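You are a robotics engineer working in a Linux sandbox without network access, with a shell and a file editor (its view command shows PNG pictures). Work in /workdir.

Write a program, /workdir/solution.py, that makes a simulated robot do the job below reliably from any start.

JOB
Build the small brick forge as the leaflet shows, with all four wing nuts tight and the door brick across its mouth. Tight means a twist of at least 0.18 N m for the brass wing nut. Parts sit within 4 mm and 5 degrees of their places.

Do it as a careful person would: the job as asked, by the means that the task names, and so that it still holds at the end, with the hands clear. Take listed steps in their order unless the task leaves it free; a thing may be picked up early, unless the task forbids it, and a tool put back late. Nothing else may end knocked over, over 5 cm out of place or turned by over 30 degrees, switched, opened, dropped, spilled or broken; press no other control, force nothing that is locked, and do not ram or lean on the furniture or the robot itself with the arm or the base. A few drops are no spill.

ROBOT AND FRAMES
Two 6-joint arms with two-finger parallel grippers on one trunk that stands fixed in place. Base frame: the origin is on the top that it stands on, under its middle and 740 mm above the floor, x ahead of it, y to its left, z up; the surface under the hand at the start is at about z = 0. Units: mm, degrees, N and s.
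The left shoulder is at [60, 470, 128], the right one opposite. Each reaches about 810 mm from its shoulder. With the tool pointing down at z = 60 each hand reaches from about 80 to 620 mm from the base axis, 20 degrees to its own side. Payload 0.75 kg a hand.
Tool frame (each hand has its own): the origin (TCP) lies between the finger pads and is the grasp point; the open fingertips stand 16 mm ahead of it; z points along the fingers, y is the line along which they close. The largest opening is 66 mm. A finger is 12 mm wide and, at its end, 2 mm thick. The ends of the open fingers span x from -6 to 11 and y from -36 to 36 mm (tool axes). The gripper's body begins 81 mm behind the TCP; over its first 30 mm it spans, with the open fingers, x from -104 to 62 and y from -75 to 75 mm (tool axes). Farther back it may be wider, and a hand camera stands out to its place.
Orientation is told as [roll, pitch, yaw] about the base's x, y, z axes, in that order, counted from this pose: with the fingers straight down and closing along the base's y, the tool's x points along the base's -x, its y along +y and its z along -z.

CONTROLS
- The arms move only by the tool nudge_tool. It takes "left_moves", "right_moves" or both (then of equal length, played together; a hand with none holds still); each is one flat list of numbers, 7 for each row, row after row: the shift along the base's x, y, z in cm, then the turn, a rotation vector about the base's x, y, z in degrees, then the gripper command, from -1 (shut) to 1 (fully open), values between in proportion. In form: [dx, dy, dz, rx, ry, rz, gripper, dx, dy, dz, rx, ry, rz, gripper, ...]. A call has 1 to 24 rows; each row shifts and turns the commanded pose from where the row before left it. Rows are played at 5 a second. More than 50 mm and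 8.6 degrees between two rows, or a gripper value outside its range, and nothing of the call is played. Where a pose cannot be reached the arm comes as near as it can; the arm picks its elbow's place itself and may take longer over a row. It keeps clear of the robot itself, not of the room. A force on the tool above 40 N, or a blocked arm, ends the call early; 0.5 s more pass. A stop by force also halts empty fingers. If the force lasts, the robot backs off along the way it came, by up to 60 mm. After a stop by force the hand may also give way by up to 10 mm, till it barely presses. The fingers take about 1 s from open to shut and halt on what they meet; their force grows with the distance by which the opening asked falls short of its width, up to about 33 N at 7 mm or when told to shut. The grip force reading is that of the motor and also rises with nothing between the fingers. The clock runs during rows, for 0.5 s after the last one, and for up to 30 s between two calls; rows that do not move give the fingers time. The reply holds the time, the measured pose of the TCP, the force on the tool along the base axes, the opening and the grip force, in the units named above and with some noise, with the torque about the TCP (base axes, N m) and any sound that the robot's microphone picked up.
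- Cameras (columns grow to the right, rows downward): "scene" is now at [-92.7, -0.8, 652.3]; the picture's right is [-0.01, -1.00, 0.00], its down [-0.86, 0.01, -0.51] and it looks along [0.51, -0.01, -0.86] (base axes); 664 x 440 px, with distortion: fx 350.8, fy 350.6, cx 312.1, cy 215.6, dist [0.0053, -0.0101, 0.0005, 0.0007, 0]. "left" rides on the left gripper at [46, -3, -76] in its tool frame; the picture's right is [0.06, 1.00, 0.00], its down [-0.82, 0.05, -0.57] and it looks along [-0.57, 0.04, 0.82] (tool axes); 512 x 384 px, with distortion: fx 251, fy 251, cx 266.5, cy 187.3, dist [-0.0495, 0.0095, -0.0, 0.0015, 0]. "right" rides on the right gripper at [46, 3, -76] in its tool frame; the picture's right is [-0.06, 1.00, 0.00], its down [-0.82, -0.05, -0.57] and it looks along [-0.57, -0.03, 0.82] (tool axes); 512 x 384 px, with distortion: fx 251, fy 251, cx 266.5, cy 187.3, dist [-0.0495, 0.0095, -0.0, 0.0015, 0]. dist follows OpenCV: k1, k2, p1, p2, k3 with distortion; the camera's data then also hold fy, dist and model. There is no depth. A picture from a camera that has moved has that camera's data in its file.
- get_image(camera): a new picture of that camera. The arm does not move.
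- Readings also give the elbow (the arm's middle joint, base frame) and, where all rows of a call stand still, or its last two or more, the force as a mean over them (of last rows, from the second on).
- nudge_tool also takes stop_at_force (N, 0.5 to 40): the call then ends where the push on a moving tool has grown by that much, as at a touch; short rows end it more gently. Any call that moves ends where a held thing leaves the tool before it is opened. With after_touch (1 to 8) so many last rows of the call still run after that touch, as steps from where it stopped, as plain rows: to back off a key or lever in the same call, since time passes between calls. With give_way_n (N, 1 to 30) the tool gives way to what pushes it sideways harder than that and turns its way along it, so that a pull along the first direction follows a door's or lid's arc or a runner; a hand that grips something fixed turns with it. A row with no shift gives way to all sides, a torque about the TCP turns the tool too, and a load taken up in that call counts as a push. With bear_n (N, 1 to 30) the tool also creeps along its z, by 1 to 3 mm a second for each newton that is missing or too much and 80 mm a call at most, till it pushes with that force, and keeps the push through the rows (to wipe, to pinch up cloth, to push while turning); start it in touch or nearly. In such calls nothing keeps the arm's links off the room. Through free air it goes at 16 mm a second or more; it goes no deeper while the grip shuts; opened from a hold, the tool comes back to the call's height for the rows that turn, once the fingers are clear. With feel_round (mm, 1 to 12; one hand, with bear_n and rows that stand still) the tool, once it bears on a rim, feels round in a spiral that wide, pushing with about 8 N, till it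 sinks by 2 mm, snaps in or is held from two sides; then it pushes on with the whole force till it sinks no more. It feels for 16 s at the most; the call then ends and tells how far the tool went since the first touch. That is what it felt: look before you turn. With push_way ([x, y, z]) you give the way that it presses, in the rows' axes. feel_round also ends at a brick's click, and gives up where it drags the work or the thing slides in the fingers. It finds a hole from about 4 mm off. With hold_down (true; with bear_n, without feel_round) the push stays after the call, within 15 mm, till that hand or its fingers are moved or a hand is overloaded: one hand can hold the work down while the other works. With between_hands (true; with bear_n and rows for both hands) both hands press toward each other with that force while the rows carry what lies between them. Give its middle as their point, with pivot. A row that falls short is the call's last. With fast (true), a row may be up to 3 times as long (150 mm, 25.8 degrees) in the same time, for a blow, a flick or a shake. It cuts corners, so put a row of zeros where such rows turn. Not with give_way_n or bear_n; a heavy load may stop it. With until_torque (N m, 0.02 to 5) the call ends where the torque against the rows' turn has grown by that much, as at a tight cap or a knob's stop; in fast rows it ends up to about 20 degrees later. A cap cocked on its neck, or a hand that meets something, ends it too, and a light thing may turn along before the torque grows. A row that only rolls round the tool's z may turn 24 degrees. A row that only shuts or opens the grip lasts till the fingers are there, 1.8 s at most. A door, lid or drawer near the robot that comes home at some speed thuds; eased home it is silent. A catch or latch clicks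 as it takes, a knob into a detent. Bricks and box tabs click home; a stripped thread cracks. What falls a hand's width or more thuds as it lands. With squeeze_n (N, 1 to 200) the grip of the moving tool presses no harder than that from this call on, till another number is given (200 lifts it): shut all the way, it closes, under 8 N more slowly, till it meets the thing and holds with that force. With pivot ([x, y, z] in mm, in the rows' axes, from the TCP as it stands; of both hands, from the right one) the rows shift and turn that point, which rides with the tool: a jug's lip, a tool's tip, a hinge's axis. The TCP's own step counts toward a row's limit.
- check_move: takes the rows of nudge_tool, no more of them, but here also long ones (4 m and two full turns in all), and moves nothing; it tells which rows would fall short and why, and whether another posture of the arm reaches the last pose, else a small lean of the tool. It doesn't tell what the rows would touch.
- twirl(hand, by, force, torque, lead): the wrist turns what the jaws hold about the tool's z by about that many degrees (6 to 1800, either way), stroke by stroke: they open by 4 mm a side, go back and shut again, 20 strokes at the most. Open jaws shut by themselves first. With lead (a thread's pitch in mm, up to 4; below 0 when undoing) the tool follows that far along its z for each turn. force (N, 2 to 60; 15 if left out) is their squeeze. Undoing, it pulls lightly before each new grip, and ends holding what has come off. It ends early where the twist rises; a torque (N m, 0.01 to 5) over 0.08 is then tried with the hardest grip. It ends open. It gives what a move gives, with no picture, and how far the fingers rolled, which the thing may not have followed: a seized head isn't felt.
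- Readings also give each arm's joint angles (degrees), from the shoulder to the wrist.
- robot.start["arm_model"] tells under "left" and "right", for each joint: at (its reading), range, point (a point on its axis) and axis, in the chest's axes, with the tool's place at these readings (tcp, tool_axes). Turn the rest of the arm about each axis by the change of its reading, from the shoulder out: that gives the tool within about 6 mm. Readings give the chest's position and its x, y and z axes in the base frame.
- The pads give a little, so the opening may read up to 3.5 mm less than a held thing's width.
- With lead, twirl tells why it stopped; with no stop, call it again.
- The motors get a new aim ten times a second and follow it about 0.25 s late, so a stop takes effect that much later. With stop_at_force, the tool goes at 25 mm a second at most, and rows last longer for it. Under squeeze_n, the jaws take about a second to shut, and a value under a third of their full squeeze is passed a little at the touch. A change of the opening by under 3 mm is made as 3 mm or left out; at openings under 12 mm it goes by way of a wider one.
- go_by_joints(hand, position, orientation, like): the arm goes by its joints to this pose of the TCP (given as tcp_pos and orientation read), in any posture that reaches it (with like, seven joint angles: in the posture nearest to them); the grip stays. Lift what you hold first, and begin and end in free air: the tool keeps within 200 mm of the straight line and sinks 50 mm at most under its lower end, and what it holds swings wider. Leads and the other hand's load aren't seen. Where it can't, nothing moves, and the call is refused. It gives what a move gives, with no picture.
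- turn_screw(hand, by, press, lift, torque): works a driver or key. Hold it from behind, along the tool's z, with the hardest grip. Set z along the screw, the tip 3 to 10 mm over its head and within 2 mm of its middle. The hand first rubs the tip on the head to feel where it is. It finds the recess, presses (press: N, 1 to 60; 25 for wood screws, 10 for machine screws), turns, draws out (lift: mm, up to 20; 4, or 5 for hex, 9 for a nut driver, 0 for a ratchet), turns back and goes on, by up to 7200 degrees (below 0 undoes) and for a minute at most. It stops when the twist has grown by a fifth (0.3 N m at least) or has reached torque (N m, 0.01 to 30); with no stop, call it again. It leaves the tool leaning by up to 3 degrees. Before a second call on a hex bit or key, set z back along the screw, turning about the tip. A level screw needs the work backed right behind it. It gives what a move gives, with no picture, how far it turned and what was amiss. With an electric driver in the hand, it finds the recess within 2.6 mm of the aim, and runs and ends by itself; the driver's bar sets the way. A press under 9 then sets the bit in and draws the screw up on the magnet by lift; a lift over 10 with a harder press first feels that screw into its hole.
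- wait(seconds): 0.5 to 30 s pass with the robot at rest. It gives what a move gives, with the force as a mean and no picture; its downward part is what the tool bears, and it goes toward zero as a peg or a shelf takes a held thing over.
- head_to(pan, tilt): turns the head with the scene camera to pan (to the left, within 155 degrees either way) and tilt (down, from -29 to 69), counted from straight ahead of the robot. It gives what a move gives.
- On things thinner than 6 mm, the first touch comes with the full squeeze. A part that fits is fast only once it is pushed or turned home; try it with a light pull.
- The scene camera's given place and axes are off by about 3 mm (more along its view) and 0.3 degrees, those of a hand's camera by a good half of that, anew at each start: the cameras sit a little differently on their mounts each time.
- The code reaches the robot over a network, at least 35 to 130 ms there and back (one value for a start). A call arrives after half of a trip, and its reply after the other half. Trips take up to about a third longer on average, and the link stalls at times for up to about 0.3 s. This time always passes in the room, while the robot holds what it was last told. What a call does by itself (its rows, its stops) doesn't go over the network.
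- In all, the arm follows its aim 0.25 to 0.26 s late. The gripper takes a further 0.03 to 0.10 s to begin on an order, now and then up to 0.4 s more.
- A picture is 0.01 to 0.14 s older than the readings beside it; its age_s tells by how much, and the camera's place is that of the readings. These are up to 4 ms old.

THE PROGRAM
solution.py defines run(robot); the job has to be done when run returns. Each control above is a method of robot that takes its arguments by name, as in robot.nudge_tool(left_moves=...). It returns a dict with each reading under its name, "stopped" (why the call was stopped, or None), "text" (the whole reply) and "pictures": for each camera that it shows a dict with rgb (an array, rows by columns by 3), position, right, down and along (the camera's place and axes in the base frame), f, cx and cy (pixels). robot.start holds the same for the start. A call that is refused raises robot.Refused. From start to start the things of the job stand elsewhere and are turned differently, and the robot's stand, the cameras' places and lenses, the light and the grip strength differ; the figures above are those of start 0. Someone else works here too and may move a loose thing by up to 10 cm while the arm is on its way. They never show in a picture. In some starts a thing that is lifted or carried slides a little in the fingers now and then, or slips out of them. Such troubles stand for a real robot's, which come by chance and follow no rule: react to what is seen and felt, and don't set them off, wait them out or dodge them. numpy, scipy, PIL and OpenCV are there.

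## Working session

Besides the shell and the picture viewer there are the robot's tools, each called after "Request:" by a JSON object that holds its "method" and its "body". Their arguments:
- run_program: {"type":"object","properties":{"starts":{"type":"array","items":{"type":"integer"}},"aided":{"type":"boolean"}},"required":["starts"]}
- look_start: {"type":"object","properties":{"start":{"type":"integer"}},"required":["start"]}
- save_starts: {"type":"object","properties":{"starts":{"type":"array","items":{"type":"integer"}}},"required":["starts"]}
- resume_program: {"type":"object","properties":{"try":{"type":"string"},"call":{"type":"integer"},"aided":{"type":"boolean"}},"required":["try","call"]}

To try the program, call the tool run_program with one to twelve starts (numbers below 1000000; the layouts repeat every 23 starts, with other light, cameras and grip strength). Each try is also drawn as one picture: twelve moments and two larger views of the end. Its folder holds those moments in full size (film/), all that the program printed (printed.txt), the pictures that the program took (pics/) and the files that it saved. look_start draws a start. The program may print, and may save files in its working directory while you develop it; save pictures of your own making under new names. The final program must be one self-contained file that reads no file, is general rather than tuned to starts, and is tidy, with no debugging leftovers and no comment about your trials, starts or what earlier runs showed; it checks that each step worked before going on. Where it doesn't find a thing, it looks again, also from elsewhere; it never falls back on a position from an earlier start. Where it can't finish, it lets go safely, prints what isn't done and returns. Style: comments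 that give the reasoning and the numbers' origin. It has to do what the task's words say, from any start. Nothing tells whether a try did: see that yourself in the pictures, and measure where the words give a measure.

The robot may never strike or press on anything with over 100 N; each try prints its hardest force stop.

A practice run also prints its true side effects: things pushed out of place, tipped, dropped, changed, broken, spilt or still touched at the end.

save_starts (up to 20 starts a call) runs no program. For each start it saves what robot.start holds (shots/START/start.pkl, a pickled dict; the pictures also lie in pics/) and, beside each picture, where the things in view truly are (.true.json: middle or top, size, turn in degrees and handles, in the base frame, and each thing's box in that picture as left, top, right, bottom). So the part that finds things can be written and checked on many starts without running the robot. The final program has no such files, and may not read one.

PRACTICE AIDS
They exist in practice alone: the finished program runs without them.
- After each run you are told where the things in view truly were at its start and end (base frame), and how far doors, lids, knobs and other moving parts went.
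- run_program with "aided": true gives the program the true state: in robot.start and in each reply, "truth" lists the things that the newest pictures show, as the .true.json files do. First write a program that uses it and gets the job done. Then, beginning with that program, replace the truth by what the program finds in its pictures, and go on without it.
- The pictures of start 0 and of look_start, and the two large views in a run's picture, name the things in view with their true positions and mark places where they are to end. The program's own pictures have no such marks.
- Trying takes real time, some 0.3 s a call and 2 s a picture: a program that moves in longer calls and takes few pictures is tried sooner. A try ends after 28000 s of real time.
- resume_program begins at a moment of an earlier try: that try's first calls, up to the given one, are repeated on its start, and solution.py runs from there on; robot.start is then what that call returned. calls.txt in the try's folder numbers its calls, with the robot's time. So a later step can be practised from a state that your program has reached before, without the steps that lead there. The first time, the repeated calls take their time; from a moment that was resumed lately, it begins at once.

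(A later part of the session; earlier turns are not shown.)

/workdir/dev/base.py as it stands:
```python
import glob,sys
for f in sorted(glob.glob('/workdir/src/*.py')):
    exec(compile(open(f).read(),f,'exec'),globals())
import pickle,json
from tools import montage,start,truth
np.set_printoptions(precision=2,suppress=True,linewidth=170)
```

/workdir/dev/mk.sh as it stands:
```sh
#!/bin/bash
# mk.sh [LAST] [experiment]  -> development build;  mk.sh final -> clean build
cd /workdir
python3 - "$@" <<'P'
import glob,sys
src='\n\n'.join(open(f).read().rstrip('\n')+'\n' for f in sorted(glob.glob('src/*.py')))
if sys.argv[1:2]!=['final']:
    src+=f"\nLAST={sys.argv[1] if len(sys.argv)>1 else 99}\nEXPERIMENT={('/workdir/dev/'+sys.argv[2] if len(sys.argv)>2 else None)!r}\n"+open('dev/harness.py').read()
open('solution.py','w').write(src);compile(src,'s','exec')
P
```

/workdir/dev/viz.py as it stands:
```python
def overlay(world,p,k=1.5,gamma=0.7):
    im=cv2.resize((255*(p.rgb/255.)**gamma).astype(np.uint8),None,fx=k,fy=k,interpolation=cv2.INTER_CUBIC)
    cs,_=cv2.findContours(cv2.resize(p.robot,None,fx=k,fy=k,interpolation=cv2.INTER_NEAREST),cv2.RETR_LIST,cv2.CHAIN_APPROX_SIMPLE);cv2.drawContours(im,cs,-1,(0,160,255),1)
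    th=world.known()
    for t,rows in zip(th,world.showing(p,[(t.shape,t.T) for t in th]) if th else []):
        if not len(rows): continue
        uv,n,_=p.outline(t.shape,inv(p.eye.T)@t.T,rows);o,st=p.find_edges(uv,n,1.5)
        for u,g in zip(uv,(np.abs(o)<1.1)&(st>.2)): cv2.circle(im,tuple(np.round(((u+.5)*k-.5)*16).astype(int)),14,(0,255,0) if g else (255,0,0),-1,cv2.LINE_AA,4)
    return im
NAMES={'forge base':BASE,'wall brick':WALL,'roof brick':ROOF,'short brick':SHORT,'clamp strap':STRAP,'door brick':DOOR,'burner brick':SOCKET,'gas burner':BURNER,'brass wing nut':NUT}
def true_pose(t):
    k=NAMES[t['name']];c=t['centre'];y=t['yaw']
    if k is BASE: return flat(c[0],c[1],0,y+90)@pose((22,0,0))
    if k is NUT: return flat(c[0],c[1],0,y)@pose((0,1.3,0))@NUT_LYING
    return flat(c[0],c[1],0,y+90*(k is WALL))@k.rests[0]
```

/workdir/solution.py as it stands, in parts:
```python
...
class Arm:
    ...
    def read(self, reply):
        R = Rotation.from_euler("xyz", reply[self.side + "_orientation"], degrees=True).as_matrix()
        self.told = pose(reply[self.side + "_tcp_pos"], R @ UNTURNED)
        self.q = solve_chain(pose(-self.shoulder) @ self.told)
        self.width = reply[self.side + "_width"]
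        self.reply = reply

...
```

```bash
cd /workdir; diff -u tmp/src_v9 src | head -500
```

```text
diff -u tmp/src_v9/00_head.py src/00_head.py
--- tmp/src_v9/00_head.py	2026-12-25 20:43:28.446320267 +0000
+++ src/00_head.py	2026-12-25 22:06:12.075936969 +0000
@@ -1,3 +1,11 @@
+"""Builds the brick forge in the leaflet's order: walls, back, roof, straps, wing nuts, burner brick, burner, door.
+
+The cameras give no depth and the arms' readings are some mm and degrees off. So every part has a model whose
+edges are fitted to the pictures (World), which places the parts and calibrates the arms in one go. Grips and
+paths are planned on those models (Planner), and each pick, placing and turn of a nut is looked at or felt
+before the next (Scout, Hands, Job). A step that goes wrong raises Trouble, and is planned anew from a fresh look.
+"""
+
 import collections
 import contextlib
 import functools
diff -u tmp/src_v9/20_parts.py src/20_parts.py
--- tmp/src_v9/20_parts.py	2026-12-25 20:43:28.446347432 +0000
+++ src/20_parts.py	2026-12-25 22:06:48.120205215 +0000
@@ -69,7 +69,8 @@
 NUT.upright, NUT.righted = NUT_STANDING, pose((0, 0, 3.2)) @ turn(X, 20)
 NUT.core = np.array([(side * x, 0, z) for side in (1, -1) for x, z in ((4, 2), (4, 6), (8, 7), (11, 9), (12, 14), (14, 12))])
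 # Things that only have to be avoided: the leaflet, which leans back, and the burner's wooden holder.
-LEAFLET = Kind("leaflet", 1, "grey", Shape([shifted(box((0, 3), (-210, 210), (0, 300)), pose((0, 0, 6)) @ turn(Y, 30), 15)]), [np.eye(4)])
+LEAFLET = Kind("leaflet", 1, "grey", Shape(
+    [shifted(box((0, 3), (-210, 210), (0, 300)), pose((0, 0, 6)) @ turn(Y, 30), 15)]), [np.eye(4)])
 HOLDER = Kind("holder", 1, "wood", Shape([box((-35, 35), (-35, 35), (0, 45))], [(0, 0, 45, 12, 1)]), [np.eye(4)])
 KINDS = [BASE, LEAFLET, HOLDER, WALL, SHORT, ROOF, STRAP, NUT, SOCKET, BURNER, DOOR]
 UNGUIDED = (SHORT, SOCKET, DOOR)  # no rod or hole leads these to their places
diff -u tmp/src_v9/40_arm.py src/40_arm.py
--- tmp/src_v9/40_arm.py	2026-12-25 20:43:28.446361100 +0000
+++ src/40_arm.py	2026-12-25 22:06:48.121224832 +0000
@@ -70,7 +70,8 @@
 
 def finger_outlines(width):
     """Convex clouds, in the tool's frame, that cover what the hand's camera sees of the fingers."""
-    blade = [(6.7, -0.7, 16.8), (-4.5, -0.7, 16), (6.7, 2.5, 16.8), (12.5, 4, -31), (13.5, 27, -33), (-30, 5, -54), (-30, 40, -60)]
+    blade = [(6.7, -0.7, 16.8), (-4.5, -0.7, 16), (6.7, 2.5, 16.8), (12.5, 4, -31), (13.5, 27, -33),
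+             (-30, 5, -54), (-30, 40, -60)]
     knuckle = [(x, y, z) for x, z in ((17, -40), (28, -48), (28, -60), (18, -62)) for y in (4, 19)]
     root = [(x, y, z) for x, z in ((19, -58), (-30, -54), (-30, -72), (19, -70)) for y in (4.5, 28)]
     return [(np.array(cloud) + Y * width / 2) * [1, s, 1] for cloud in (blade, knuckle, root) for s in (1, -1)]
@@ -292,9 +293,10 @@
         """Goes to an aim that is told outright, which clears what the rows' errors have added up to."""
         T = pose(self.shoulder) @ chain(aim)[0]
         mirror = [-1, 1, 1, -1, 1, -1] if self.side == "left" else 1
+        orientation = Rotation.from_matrix(T[:3, :3] @ UNTURNED).as_euler("xyz", degrees=True)
         try:
-            stopped = self.call("go_by_joints", hand=self.side, position=T[:3, 3].tolist(), like=np.insert(aim * mirror, 2, 0).tolist(),
-                                orientation=Rotation.from_matrix(T[:3, :3] @ UNTURNED).as_euler("xyz", degrees=True).tolist())["stopped"]
+            stopped = self.call("go_by_joints", hand=self.side, position=T[:3, 3].tolist(), orientation=orientation.tolist(),
+                                like=np.insert(aim * mirror, 2, 0).tolist())["stopped"]
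             self.forget_aim()
             self.aim = self.aim if stopped else aim
         except self.robot.Refused:
diff -u tmp/src_v9/50_world.py src/50_world.py
--- tmp/src_v9/50_world.py	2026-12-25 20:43:28.446388547 +0000
+++ src/50_world.py	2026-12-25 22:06:48.122078904 +0000
@@ -3,10 +3,11 @@
 # cameras and arms, so every picture of a known thing also calibrates the arm that took it.
 # ---------------------------------------------------------------------------
 
-# The head's post, which leans back, and the feet of the two arms.
+# The head's post, which leans back, and the feet of the two arms: an eight-sided plate, a column and a box.
 FIXTURES = Shape([cone(6, 0, (0, 20), (55, 55), 20), shifted(cone(5, 0, (10, 560), (30, 30)), turn(Y, -13), 20)]
-                 + [s for y in (470, -470) for s in (cone(60, y, (0, 20), (112, 112), 20), cone(60, y, (20, 150), (80, 75), 20),
-                                                     box((-160, 0), (y - 60, y + 60), (0, 90), 20))])
+                 + [solid for y in (470, -470) for solid in (
+                     shifted(cone(0, 0, (0, 8), (108, 108), sides=8), flat(60, y, 0, 22.5), 20),
+                     cone(60, y, (8, 150), (80, 75), 20), box((-160, 0), (y - 60, y + 60), (0, 90), 20))])
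 ARM_DRIFT, HEAD_DRIFT = spread(0.5, 0.1), spread(0.5, 0.05)
 ON_TABLE = np.array([1, 1, 0.03, 0.03, 0.03, 1])  # a thing that lies on something is unsure only along it
 
@@ -28,7 +29,6 @@
         self.built_in = False
         self.stiff = self.tight = False  # a nut that resists turning, and one that has taken the full twist
         self.failures = 0  # tries to put it in its place that came to nothing
-        self.merit = 0.0  # how well it fitted when it was found
         self.last_seen = None
 
     @property
@@ -356,14 +356,16 @@
         poses = twisted_many(pose(middle), twists) @ pose(-middle) @ rest
         into = inv(picture.eye.T)
         poses = poses[np.argsort(-self.tint(picture, kind, into @ poses, True))[:2500]]
-        rows = np.sort(self.random.permutation(len(kind.shape.points))[:450 if kind is BURNER else 110])  # few of a round body's show
+        # A sample of the edge points is enough, though of a round body's only few show at a time.
+        rows = np.sort(self.random.permutation(len(kind.shape.points))[:450 if kind is BURNER else 110])
         size = kind.shape.radius * picture.f[0] / np.median(norm(spots - picture.eye.T[:3, 3], axis=1))
         poses = poses[np.argsort(-self.score(picture, kind, poses, rows, 6 if size > 60 else 3))]
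         found = []
         while len(poses) and len(found) < 2 * kind.count + 3:
             T, centre = poses[0], move(poses[0], kind.shape.middle)
             apart = np.abs(move(poses[0], kind.shape.corners[:6]) - move_many(poses, kind.shape.corners[:6])).max((1, 2))
-            poses = poses[(apart > 0.5 * kind.shape.radius) & ((kind is BASE) | (kind is NUT) | (norm(poses[:, :3, 3] - T[:3, 3], axis=1) > 20))]
+            elsewhere = norm(poses[:, :3, 3] - T[:3, 3], axis=1) > 20
+            poses = poses[(apart > 0.5 * kind.shape.radius) & (elsewhere | (kind in (BASE, NUT)))]
             wide = spread(2 + 0.06 * kind.shape.radius, 12 if kind is NUT else 5) * np.array([1, 1, 0, 0, 0, 1])
             facing = np.flatnonzero(kind.shape.facing(move(inv(T), picture.eye.T[:3, 3])))
             twist = self.search([(picture, kind, T, facing)], centre, wide, 0.12 * size, 240)
@@ -394,7 +396,6 @@
             missing = [t for t in self.things if t.kind is kind and t.local is None]
             taken = any(t.shape.distance(move(inv(t.T) @ T, kind.core)).min() < -0.5 for t in self.known())
             if merit > least and missing and not taken:
-                missing[0].merit = merit
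                 self.set_down(missing[0], T, 3, 4)
                 found.append(missing[0])
                 if kind is STRAP and T[2, 3] > 10:
diff -u tmp/src_v9/60_plan.py src/60_plan.py
--- tmp/src_v9/60_plan.py	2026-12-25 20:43:28.446422904 +0000
+++ src/60_plan.py	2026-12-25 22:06:48.124668660 +0000
@@ -51,7 +51,8 @@
     if kind is NUT and lying:
         # By the wing tips, with the lower corner of the fingertips down on the table; a finger between the
         # wings would wedge there. Where nothing else reaches, the fingers may stand a little askew.
-        for heading, skew_by, lean in itertools.product((90, -90), (0, 12, -12), (0, 12, -12, 25, -25, 38, -38, 44, -44, 54, -54)):
+        leans = (0, 12, -12, 25, -25, 38, -38, 44, -44, 54, -54)
+        for heading, skew_by, lean in itertools.product((90, -90), (0, 12, -12), leans):
             T = grip_at(move(NUT_LYING, (0, 0, 12)), heading + skew_by, lean, 13.5) @ pose((-2.5 * math.sin(lean * DEG), 0, 0))
             T = raised(T, 0.3 - move(T, [(6, 0, 16), (-6, 0, 16)])[:, 2].min())
             cost = abs(lean) / 40 + (heading < 0) * 0.5 + (abs(lean) > 50) + abs(skew_by) / 3
@@ -64,7 +65,8 @@
         found = [Grip(grip_at((0, 0, 79), heading, lean, 9.5), 21, 38, (lean + 60) ** 2 / 100)
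                  for heading in range(0, 360, 15) for lean in (-60, -52, -68)]
     elif kind is DOOR:  # by the knob
-        found = [Grip(grip_at((0, 0, 67), heading, lean, 9), 18.8, 18.8, abs(lean) / 25 + (lean > 0) * 0.5 + (heading % 180 != 90) * 0.3)
+        found = [Grip(grip_at((0, 0, 67), heading, lean, 9), 18.8, 18.8,
+                      abs(lean) / 25 + (lean > 0) * 0.5 + (heading % 180 != 90) * 0.3)
                  for heading in range(0, 360, 15) for lean in (0, -20, 20, -35, 35, -50, -62, 62, 72)]
     elif lying:  # a brick on its side is taken near its upper edge, so that it can be tipped
         _, width, height = kind.shape.high - kind.shape.low
@@ -81,7 +83,8 @@
             T = turn(Z, heading) @ grip_at((aside, 0, height / 2 - tips + 16 - depth), 0, lean, depth)
             if kind is STRAP:
                 T = raised(T, height / 2 - tips - move(T, [(6, 0, 16), (-6, 0, 16)])[:, 2].min())
-            found.append(Grip(T, width, width, abs(lean) / (8 if kind is STRAP else 20) + (lean > 0) * 0.3 + (sunk[0] - tips) / 4))
+            cost = abs(lean) / (8 if kind is STRAP else 20) + (lean > 0) * 0.3 + (sunk[0] - tips) / 4
+            found.append(Grip(T, width, width, cost))
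     return sorted(found, key=lambda grip: grip.cost)
 
 
@@ -100,7 +103,8 @@
     def obstacles(self, *but):
         found = [(t.shape, t.T) for t in self.world.known() if t not in but and t.parent not in self.world.arms]
         # A burner that was lost from sight may still stand there.
-        found += [(t.shape, t.last_seen) for t in self.world.things if t.kind is BURNER and t.local is None and t.last_seen is not None]
+        found += [(t.shape, t.last_seen) for t in self.world.things
+                  if t.kind is BURNER and t.local is None and t.last_seen is not None]
         return found + [(RACK, T) for T in self.world.rack if not any(t.kind is STRAP for t in but)] + [(FIXTURES, np.eye(4))]
 
     def room(self, arm, q, opening, obstacles, enough, load=None, table=True):
@@ -137,7 +141,7 @@
         crowding = max(0, 28 - clearance(gripper(40), tool, FIXTURES, np.eye(4), 28))
         return crowding / 3 + 2 * sum(other is arm and max(gap(tool, T)) < 15 for other, T in self.mishaps)
 
-    def take_hold(self, arm, kind, T, grip, obstacles):
+    def take_hold(self, arm, T, grip, obstacles):
         """The stop at which an arm can take a part at T with this grip, or None."""
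         tool = T @ grip.tool
         postures = self.within(arm, raised(tool, 20)) and [arm.reach(raised(tool, h)) for h in (0, HOVER - 15)]
@@ -146,7 +150,8 @@
         for penalty, extra in ((0, 20), (0.3, 12), (1.0, 7)):
             opening = min(OPEN, grip.spread + extra)
             if self.room(arm, postures[0], opening, obstacles, 8, table=False) > (5 if extra > 7 else 1.5):
-                on_the_way = min(self.room(arm, q, opening, obstacles, 8) for q in (arm.angles_for(raised(tool, 17)), postures[1]))
+                way = arm.angles_for(raised(tool, 17)), postures[1]
+                on_the_way = min(self.room(arm, q, opening, obstacles, 8) for q in way)
                 if on_the_way > (3 if extra > 7 else 1.2):
                     cost = grip.cost + penalty + 6 * (on_the_way <= 3)
                     return Stop(arm, grip, tool, opening, 0, cost + self.strain(*postures) + self.risk(arm, tool))
@@ -190,20 +195,20 @@
         angles = range(0, 360, 15) if kind in (NUT, BURNER) else (0, 180)
         return [goal._replace(T=goal.T @ turn(Z, angle)) for angle in angles]
 
-    def picks(self, kind, T, obstacles, choices, most=None):
-        stops = (self.take_hold(arm, kind, T, grip, obstacles) for arm, grip in choices)
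+    def picks(self, T, obstacles, choices, most=None):
+        stops = (self.take_hold(arm, T, grip, obstacles) for arm, grip in choices)
         return sorted(itertools.islice(filter(None, stops), most), key=lambda stop: stop.cost)
 
     def holds(self, thing, obstacles, most):
         """The better ways to take a part where it lies."""
         choices = [(arm, grip) for grip in grips(thing.kind, is_lying(thing.kind, thing.T)) for arm in self.world.arms]
-        return self.picks(thing.kind, thing.T, obstacles, choices, most)
+        return self.picks(thing.T, obstacles, choices, most)
 
     def effort(self, kind, T, obstacles):
         """The cost of the best way to take a part at T, and 9 at the most."""
         best = 9
         for grip, arm in itertools.product(grips(kind, is_lying(kind, T)), self.world.arms):
-            stop = grip.cost < best and self.take_hold(arm, kind, T, grip, obstacles)
+            stop = grip.cost < best and self.take_hold(arm, T, grip, obstacles)
             best = min(best, stop.cost) if stop else best
         return best
 
@@ -245,9 +250,9 @@
             return self.relay(thing, [pick], onward, obstacles)
         if not endings:
             return None
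-        lying = is_lying(kind, thing.T)
-        direct = [(pick.cost + place.cost, pick, end, place) for place, end in ([] if lying and kind.righted is not None else endings)
-                  for pick in self.picks(kind, thing.T, obstacles, [(place.arm, place.grip)])]
+        to_be_righted = is_lying(kind, thing.T) and kind.righted is not None
+        direct = [(pick.cost + place.cost, pick, end, place) for place, end in ([] if to_be_righted else endings)
+                  for pick in self.picks(thing.T, obstacles, [(place.arm, place.grip)])]
         best = min(direct, key=lambda way: way[0], default=None)
         if best and best[0] < 3 + min(grip.cost + cost for _, grip, cost in onward):
             return best
@@ -311,10 +316,11 @@
         middle = move(thing.T, kind.core.mean(0))
         before = [min(12, clearance(shape, thing.T, *other, 12) - 0.5) for other in obstacles]
         found = []
-        for _ in range(4000):
+        for _ in range(8000):
             arm, way = self.world.arms[random.integers(2)], rot(Z * random.uniform(-math.pi, math.pi))[:, 0]
             across, length = np.cross(Z, way), random.uniform(20, 60 if kind is NUT else 90)
-            line = middle + across * random.uniform(-0.8, 0.8) * ((skin - middle) @ across).max() - np.outer(np.arange(shape.radius, 0, -1), way)
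+            target = middle + across * random.uniform(-0.8, 0.8) * ((skin - middle) @ across).max()
+            line = target - np.outer(np.arange(shape.radius, 0, -1), way)
             inside = shape.distance(move(inv(thing.T), line))
             first = (inside < 1).argmax()
             if inside[first] >= 1 or (kind is not NUT and inside[first - 1] - inside[first] < 0.85):
@@ -341,8 +347,11 @@
                 continue
             outcomes = [about(stages[-1], miss) @ stages[-1] for miss in np.array([-1, 0, 1]) * (30 if kind is NUT else 12)]
             cost = sum(self.effort(kind, T, obstacles) for T in outcomes) / 3
-            cost += max(0, min(norm(stages[-1][:3, 3] - a.shoulder) for a in self.world.arms) - 550) / 25
-            found.append((cost + length / 100 + back / 10 + self.strain(*postures) + self.risk(arm, tool), Shove(arm, tool, stroke, stages[-1])))
+            # Where one push is not enough, it should lead to where the arms work well: 190 to 535 mm from a shoulder.
+            out = min(norm(stages[-1][:2, 3] - a.shoulder[:2]) for a in self.world.arms)
+            cost += max(0, (out - 535) / 25, (190 - out) / 15)
+            cost += length / 100 + back / 10 + self.strain(*postures) + self.risk(arm, tool)
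+            found.append((cost, Shove(arm, tool, stroke, stages[-1])))
             if len(found) == 50:
                 break
         return min(found, key=lambda pair: pair[0])[1] if found else None
@@ -375,7 +384,7 @@
             give = next(((pick, stop) for pick in givers[:8]
                          for stop in [self.set_in(pick.arm, kind, goal, pick.grip, obstacles)] if stop), None)
             take = give and next((stop.cost + more for arm, grip, more in takers[:10]
-                                  for stop in [self.take_hold(arm, kind, there, grip, obstacles)] if stop), None)
+                                  for stop in [self.take_hold(arm, there, grip, obstacles)] if stop), None)
             if take is not None and (best is None or cost + give[0].cost + give[1].cost + take < best[0]):
                 best = cost + give[0].cost + give[1].cost + take, give[0], goal, give[1]
             tested += 1
@@ -408,7 +417,8 @@
             count = math.ceil((np.abs(b - a) * DEG * [550, 550, 400, 220, 220, 120]).sum() / 22) + 1
             if not level:
                 return np.linspace(a, b, count)
-            return np.array([arm.levelled(q, up) for q, up in zip(np.linspace(a, b, count), np.linspace(upward(a), upward(b), count))])
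+            ups = np.linspace(upward(a), upward(b), count)
+            return np.array([arm.levelled(q, up) for q, up in zip(np.linspace(a, b, count), ups)])
 
         def free(a, b, most=22):
             postures = stages(a, b)
@@ -444,9 +454,10 @@
             for a, b in itertools.product(starts[-2:], finishes[-2:]):
                 if free(a[-1], b[-1]):
                     return through(a + b[::-1])
+        random = self.world.random
         for _ in range(150):
-            a, b = (ways[self.world.random.integers(len(ways))] for ways in (starts, finishes))
-            via = a[-1] + (b[-1] - a[-1]) * self.world.random.random() + self.world.random.normal(size=6) * [15, 12, 15, 10, 10, 30]
+            a, b = (ways[random.integers(len(ways))] for ways in (starts, finishes))
+            via = a[-1] + (b[-1] - a[-1]) * random.random() + random.normal(size=6) * [15, 12, 15, 10, 10, 30]
             via = np.clip(via - [0, 12, 0, 0, 0, 0], LOW + [6, 6, BENT - LOW[2], 6, 10, 6], HIGH - 6)
             via = arm.levelled(via, upward(goal)) if level else via
             if free(a[-1], via) and free(via, b[-1]):
diff -u tmp/src_v9/75_hands.py src/75_hands.py
--- tmp/src_v9/75_hands.py	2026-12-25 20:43:28.446473663 +0000
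+++ src/75_hands.py	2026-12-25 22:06:12.066501219 +0000
@@ -47,7 +47,7 @@
         for height in closer:
             arm.follow(arm.line(raised(thing.T @ grip.tool, height)), 14)
             self.verify(arm, thing, planned)
-        if not self.plan.take_hold(arm, thing.kind, thing.T, grip, self.plan.obstacles(thing)):
+        if not self.plan.take_hold(arm, thing.T, grip, self.plan.obstacles(thing)):
             raise Trouble(f"no room for this grip on the {thing.kind.name}")
         tool = thing.T @ grip.tool
         fine = thing.kind in (NUT, STRAP)
diff -u tmp/src_v9/80_steps.py src/80_steps.py
--- tmp/src_v9/80_steps.py	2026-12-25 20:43:28.446489209 +0000
+++ src/80_steps.py	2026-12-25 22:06:48.125083936 +0000
@@ -24,7 +24,7 @@
 
     def persist(self, action, what):
         """Repeats an action till it says that it is through, and recovers from what goes wrong on the way."""
-        trouble, last, patience = None, "it is not in its place", 24
+        trouble, last, patience = None, "it is not in its place", 40
         while patience > 0:
             patience -= 1
             self.attempt = None
@@ -38,7 +38,7 @@
                 trouble = last = error
                 # What the robot could not reach once, it will not reach the next time either.
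                 self.plan.mishaps += [self.attempt] * (0 if not self.attempt else 4 if "reach" in str(error) else 1)
-                patience -= 12 * isinstance(error, Missing)  # the whole table is searched twice at the most
+                patience -= 20 * isinstance(error, Missing)  # the whole table is searched twice at the most
         raise Trouble(f"gave up on {what}: {last}")
 
     def take_stock(self):
@@ -81,7 +81,7 @@
         if kind is BURNER:  # it goes where the hole has come to lie
             goal.T[:2, 3] = world.known(SOCKET)[0].T[:2, 3]
         astray = [thing for thing in self.loose(kind) if thing.parent is world.base]  # in the way of any other
-        for thing in held or astray or sorted(self.loose(kind), key=lambda t: (self.plan.is_awkward(t), norm(t.T[:2, 3] - goal.T[:2, 3]))):
+        for thing in held or astray or self.handiest(kind, goal):
             if thing.sketchy:
                 self.inspect(thing)
                 return
@@ -97,6 +97,10 @@
                 return
         raise Trouble(f"no way to bring the {kind.name} to its place")
 
+    def handiest(self, kind, goal):
+        """The loose parts of a kind: first those that a hand can take, and of these the nearest."""
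+        return sorted(self.loose(kind), key=lambda t: (self.plan.is_awkward(t), norm(t.T[:2, 3] - goal.T[:2, 3])))
+
     def to_come(self, first, last=None):
         """The shapes and poses of the parts of these steps, as they will stand in the forge."""
         return [(kind.shape, self.world.base.T @ place) for kind, place in STEPS[first:last]]
@@ -230,4 +234,5 @@
         job.build()
     except (Trouble, robot.Refused) as trouble:
         print(f"Stopped: {trouble}.")
-    job.finish()
+    finally:
+        job.finish()
```

```bash
cd /workdir; dev/mk.sh; cd dev; (time F=1 timeout 500 python3 t_plan.py 0 15) 2>&1 | tail -60
```

```text
0 93 
15 152 wall : [short]R8(7)R0d13(3) wing : SHOVE(r23 [  56. -346.]/86->[ 106. -327.]/43)  SHOVE(r29 [ 106. -327.]/43->[ 161. -336.]/72) R25(7)R38(3)R0

real	4m7.334s
user	4m6.822s
sys	0m0.287s
```

```bash
cd /workdir; python3 -m pyflakes solution.py 2>&1 | head; cat src/80_steps.py
```

```text
python3.13: No module named pyflakes
# ---------------------------------------------------------------------------
# The job, step by step.
# ---------------------------------------------------------------------------


def sits_well(thing, place):
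    """Whether a part on the forge is near enough to its place. The job allows 4 mm and a picture errs by about 1;
    a part that will not come closer gets more of the 4. One that is guided is either home or stuck well above."""
    allowed = min(3.6, 2 + 0.4 * thing.failures) if thing.kind in UNGUIDED else 4.5
    angle = min(gap(thing.local @ same, place)[1] for same in thing.kind.same)
    return gap(thing.local, place)[0] < allowed and (angle < 4 or thing.kind is BURNER)


class Job(Hands):
    def __init__(self, robot):
        super().__init__(robot)
        self.parts = {}  # the part that was chosen for each step
        self.done = set()

    def build(self):
        self.persist(self.take_stock, "finding the parts")
        for number in range(len(STEPS)):
            self.step(number)

    def persist(self, action, what):
        """Repeats an action till it says that it is through, and recovers from what goes wrong on the way."""
        trouble, last, patience = None, "it is not in its place", 40
        while patience > 0:
            patience -= 1
            self.attempt = None
            try:
                if trouble:
                    trouble = None
                    self.recover()
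                if action():
                    return
            except (Trouble, self.robot.Refused) as error:
                trouble = last = error
                # What the robot could not reach once, it will not reach the next time either.
                self.plan.mishaps += [self.attempt] * (0 if not self.attempt else 4 if "reach" in str(error) else 1)
                patience -= 20 * isinstance(error, Missing)  # the whole table is searched twice at the most
        raise Trouble(f"gave up on {what}: {last}")

    def take_stock(self):
        self.survey()
        if not self.world.known(BASE):
            self.seek(BASE)
        self.calibrate()
        if self.missing():  # the strip behind the base is hidden from the head
            self.look_for(self.world.base.T[:3, 3] + 150 * X, self.missing())
        if not self.world.known(BURNER):  # it is tall and topples at a touch, so it is sought before a hand goes low
            with contextlib.suppress(Missing):
                self.seek(BURNER)
        return True

    def step(self, number):
        """Works at a step, by whatever the state of its part calls for, till it is done."""
        def work():
            part = self.parts.get(number)
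            if not (part and part.built_in):
                self.advance(number, kind, place)
                return False
            if kind is NUT:
                self.screw_down(part)
            return True
        kind, place = STEPS[number]
        self.persist(work, f"the {kind.name}")
        self.done.add(number)

    def advance(self, number, kind, place):
        """Finds the part for a step, or brings it one pick and place nearer."""
        world = self.world
        held = [arm.load for arm in world.arms if arm.load]
        if not held:
            self.glance()
            if self.rescue(number):
                return
        if not self.loose(kind):
            self.seek(kind)
        goal = forge_goal(kind, world.base.T @ place)
        if kind is BURNER:  # it goes where the hole has come to lie
            goal.T[:2, 3] = world.known(SOCKET)[0].T[:2, 3]
        astray = [thing for thing in self.loose(kind) if thing.parent is world.base]  # in the way of any other
        for thing in held or astray or self.handiest(kind, goal):
            if thing.sketchy:
                self.inspect(thing)
                return
            self.parts[number] = thing
            if thing.parent is world.base and sits_well(thing, inv(world.base.T) @ goal.T):
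                thing.built_in = True
                return
            if thing.parent is None and self.free_up(thing):
                return
            way = self.plan.touch_up(thing, goal) or self.plan.route(thing, goal)
            if way:
                self.carry(thing, way)
                return
        raise Trouble(f"no way to bring the {kind.name} to its place")

    def handiest(self, kind, goal):
        """The loose parts of a kind: first those that a hand can take, and of these the nearest."""
        return sorted(self.loose(kind), key=lambda t: (self.plan.is_awkward(t), norm(t.T[:2, 3] - goal.T[:2, 3])))

    def to_come(self, first, last=None):
        """The shapes and poses of the parts of these steps, as they will stand in the forge."""
        return [(kind.shape, self.world.base.T @ place) for kind, place in STEPS[first:last]]

    def rescue(self, number):
        """Takes away a part that the growing forge would wall in. Returns whether there was anything to do."""
        world, plan = self.world, self.plan
        due = {kind: step for step, (kind, _) in enumerate(STEPS)}
        for thing in world.known():
            # A hand spans 112 mm from its axis, so only what lies that near the base can be walled in.
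            if (thing.parent or due.get(thing.kind, 0) <= number or number >= due[STRAP]
                    or clearance(thing.shape, thing.T, BASE.shape, world.base.T, 110) >= 110):
                continue
            if thing.sketchy:
                self.inspect(thing)
                return True
            gone = [t for t in world.known() if not t.built_in and due.get(t.kind, len(STEPS)) < due[thing.kind]]
            later = plan.obstacles(thing, *gone) + self.to_come(number, min(due[thing.kind], due[STRAP] + 1))
            if plan.effort(thing.kind, thing.T, later) > 3.5 and (self.free_up(thing) or self.put_aside(thing)):
                return True
        return False

    def put_aside(self, thing, *others):
        """Takes a part away from the forge and from some others. Returns whether there was a way to."""
        if thing.sketchy:
            self.inspect(thing)
            return True
        way = self.plan.aside(thing, [(BERTH, flat(*t.T[:2, 3], 0, 0)) for t in (self.world.base, *others)])
        if way:
            self.carry(thing, way)
        return bool(way)

    def free_up(self, thing):
        """For a part that can hardly be taken, puts aside a neighbour that is in the way, or else pushes
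        the part itself. Returns whether it did."""
        if not self.plan.is_awkward(thing):
            return False
        others = [t for t in self.world.known() if t is not thing and t.parent is None and t.kind not in (BASE, LEAFLET, HOLDER)]
        others = sorted(others, key=lambda t: norm(t.T[:2, 3] - thing.T[:2, 3]))[:4]
        for some in [*itertools.combinations(others, 1), *itertools.combinations(others, 2)]:
            if not self.plan.is_awkward(thing, *some) and self.put_aside(some[0], thing):
                return True
        push = thing.kind is not BURNER and self.plan.shove(thing)  # the burner would topple
        if push:
            self.shove(thing, push)
        return bool(push)

    def carry(self, thing, way):
        """One pick and place."""
        _, pick, end, place = way
        base = self.world.base
        local = inv(base.T) @ end.T
        if thing is not pick.arm.load:
            self.grasp(thing, pick)
            if end.gate:
                self.lift_clear(pick.arm, 30)
                self.check_load(pick.arm)
        thing.failures += end.final or thing.failures % 3 == 2
        self.place(end._replace(T=base.T @ local) if end.final else end, place)
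        if end.final and thing.kind is not NUT:
            self.check_place(pick.arm, thing, local)
            thing.built_in = True

    def check_place(self, arm, thing, local):
        """Looks whether a part that was let go sits in its place. Its neighbours' edges can pass for half of its
        own, so unless it fits there clearly, it is also sought around the place and from another side."""
        def note(support):  # to be taken for misplaced, it has to fit clearly better
            fits.append((support - 0.2 * (not sits_well(thing, local)), thing.local))
        world, fits = self.world, []
        if thing.kind in UNGUIDED:
            clear, near, wide = 0.72, spread((1.5, 1.5, 0.4), (0.3, 0.3, 1.5)), spread(6, (4, 4, 6))
        else:  # it can only have stuck on its way down
            clear, near, wide = 0.55, spread((0.75, 0.75, 0.2), (0.15, 0.15, 0.75)), spread((1, 1, 12), (2.5, 2.5, 1))
        for again in (False, True):
            world.set(thing, world.base.T @ local, near, world.base)
            picture = again and self.view_by_either(thing.T[:3, 3], 90) or self.look(arm)
            note(picture.supports.get(thing, 0))
            if fits[-1][0] < clear:
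                world.set(thing, world.base.T @ local, wide, world.base)
                support = world.fit(picture, [thing]).get(thing, 0)
                note(support * (support > 0.55))
            best, seen = max(fits, key=lambda fit: fit[0])
            if seen is not thing.local:
                world.set(thing, world.base.T @ seen, near, world.base)
            if best >= clear and sits_well(thing, local):
                return
        if best < 0.3:
            world.lose(thing)
            self.vanished = not self.search_forge(thing, world.base.T @ local)
            raise Trouble(f"the {thing.kind.name} does not show in its place")
        if not sits_well(thing, local):
            raise Trouble("the {} sits {:.1f} mm and {:.1f} degrees off".format(thing.kind.name, *gap(thing.local, local)))

    def recover(self):
        """Frees the hands after something went wrong, and finds out what they still hold."""
        world = self.world
        for arm in world.arms:
            arm.call("wait", seconds=0.5)
            arm.bend_elbow()
            thing = arm.load
            if thing and arm.is_empty():
                world.set_down(thing, flat(*thing.T[:2, 3], 0, yaw_of(thing.T)) @ thing.kind.upright, 20, 20)
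                thing.sketchy, arm.load = True, None
            if not arm.load and arm.width < 24:
                arm.set_opening(30)
            self.lift_clear(arm, 0)
            if self.vanished:  # it may now stand anywhere near, up to the burner's height
                self.rise(arm, max(0.0, 165 - move(arm.T, TIPS)[2]))
        if world.base.doubts:
            self.survey()

    def finish(self):
        """Puts down what a hand still holds, takes the hands away and tells how things stand."""
        for arm in self.world.arms:
            try:
                if arm.load:
                    way = self.plan.relay(arm.load, [self.plan.as_held(arm)], [], self.plan.obstacles(arm.load))
                    if way:
                        self.place(*way[2:])
                self.lift_clear(arm, 0)
                self.park(arm)
            except (Trouble, self.robot.Refused) as trouble:
                print(f"The {arm.side} hand could not be cleared: {trouble}.")
        left = [STEPS[number][0].name for number in range(len(STEPS)) if number not in self.done]
        print("Not done: " + ", ".join(left) + "." if left else "The forge is built and its wing nuts are tight.")


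def run(robot):
    job = Job(robot)
    try:
        job.build()
    except (Trouble, robot.Refused) as trouble:
        print(f"Stopped: {trouble}.")
    finally:
        job.finish()
```

```bash
cd /workdir; dev/mk.sh final; python3 - <<'P'
import symtable,builtins,ast
src=open('solution.py').read()
t=symtable.symtable(src,'s','exec')
top={s.get_name() for s in t.get_symbols() if s.is_assigned() or s.is_imported() or s.is_namespace()}
def walk(t,path):
    for s in t.get_symbols():
        if s.is_global() and s.is_referenced() and s.get_name() not in top and not hasattr(builtins,s.get_name()):
            print('undefined',path,s.get_name())
    for c in t.get_children(): walk(c,path+[c.get_name()])
walk(t,[])
tree=ast.parse(src)
defs={n.name for n in ast.walk(tree) if isinstance(n,(ast.FunctionDef,ast.ClassDef))}
used={n.id for n in ast.walk(tree) if isinstance(n,ast.Name) and isinstance(n.ctx,ast.Load)}|{n.attr for n in ast.walk(tree) if isinstance(n,ast.Attribute) and isinstance(n.ctx,ast.Load)}
print('unused defs',defs-used)
print('unused top',top-used)
stored={n.attr for n in ast.walk(tree) if isinstance(n,ast.Attribute) and isinstance(n.ctx,ast.Store)}
print('stored only',stored-used)
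P
grep -n "take_hold\|\.picks(" solution.py; grep -n "merit" solution.py
```

```text
unused defs {'run'}
unused top {'run'}
stored only set()
1414:    def take_hold(self, arm, T, grip, obstacles):
1469:        stops = (self.take_hold(arm, T, grip, obstacles) for arm, grip in choices)
1475:        return self.picks(thing.T, obstacles, choices, most)
1481:            stop = grip.cost < best and self.take_hold(arm, T, grip, obstacles)
1525:                  for pick in self.picks(thing.T, obstacles, [(place.arm, place.grip)])]
1657:                                  for stop in [self.take_hold(arm, there, grip, obstacles)] if stop), None)
1993:        if not self.plan.take_hold(arm, thing.T, grip, self.plan.obstacles(thing)):
424:        merit = peak * np.minimum(middle, 1.0) * np.exp(-0.5 * (steps / (0.7 * reach)) ** 2)
425:        rows, best = np.arange(len(pixels)), merit.argmax(1)
1129:        """Places where a thing of this kind may lie in this way, going by one of its colours, each with its merit."""
1159:            found.append((self.merit(picture, kind, T, free), kind, T))
1162:    def merit(self, picture, kind, T, free, alone=True):
1181:        for merit, kind, T in sorted(options, key=lambda option: -option[0]):
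1184:            if merit > least and missing and not taken:
1246:                merits = [self.merit(picture, kind, T, 1 - picture.robot, False) for picture, *_ in placed]
1247:                best = max(best, (np.mean(sorted(merits)[-2:]), T), key=lambda pair: pair[0])
1853:        # The holder's wood differs little from the table's, so it needs less merit.
```

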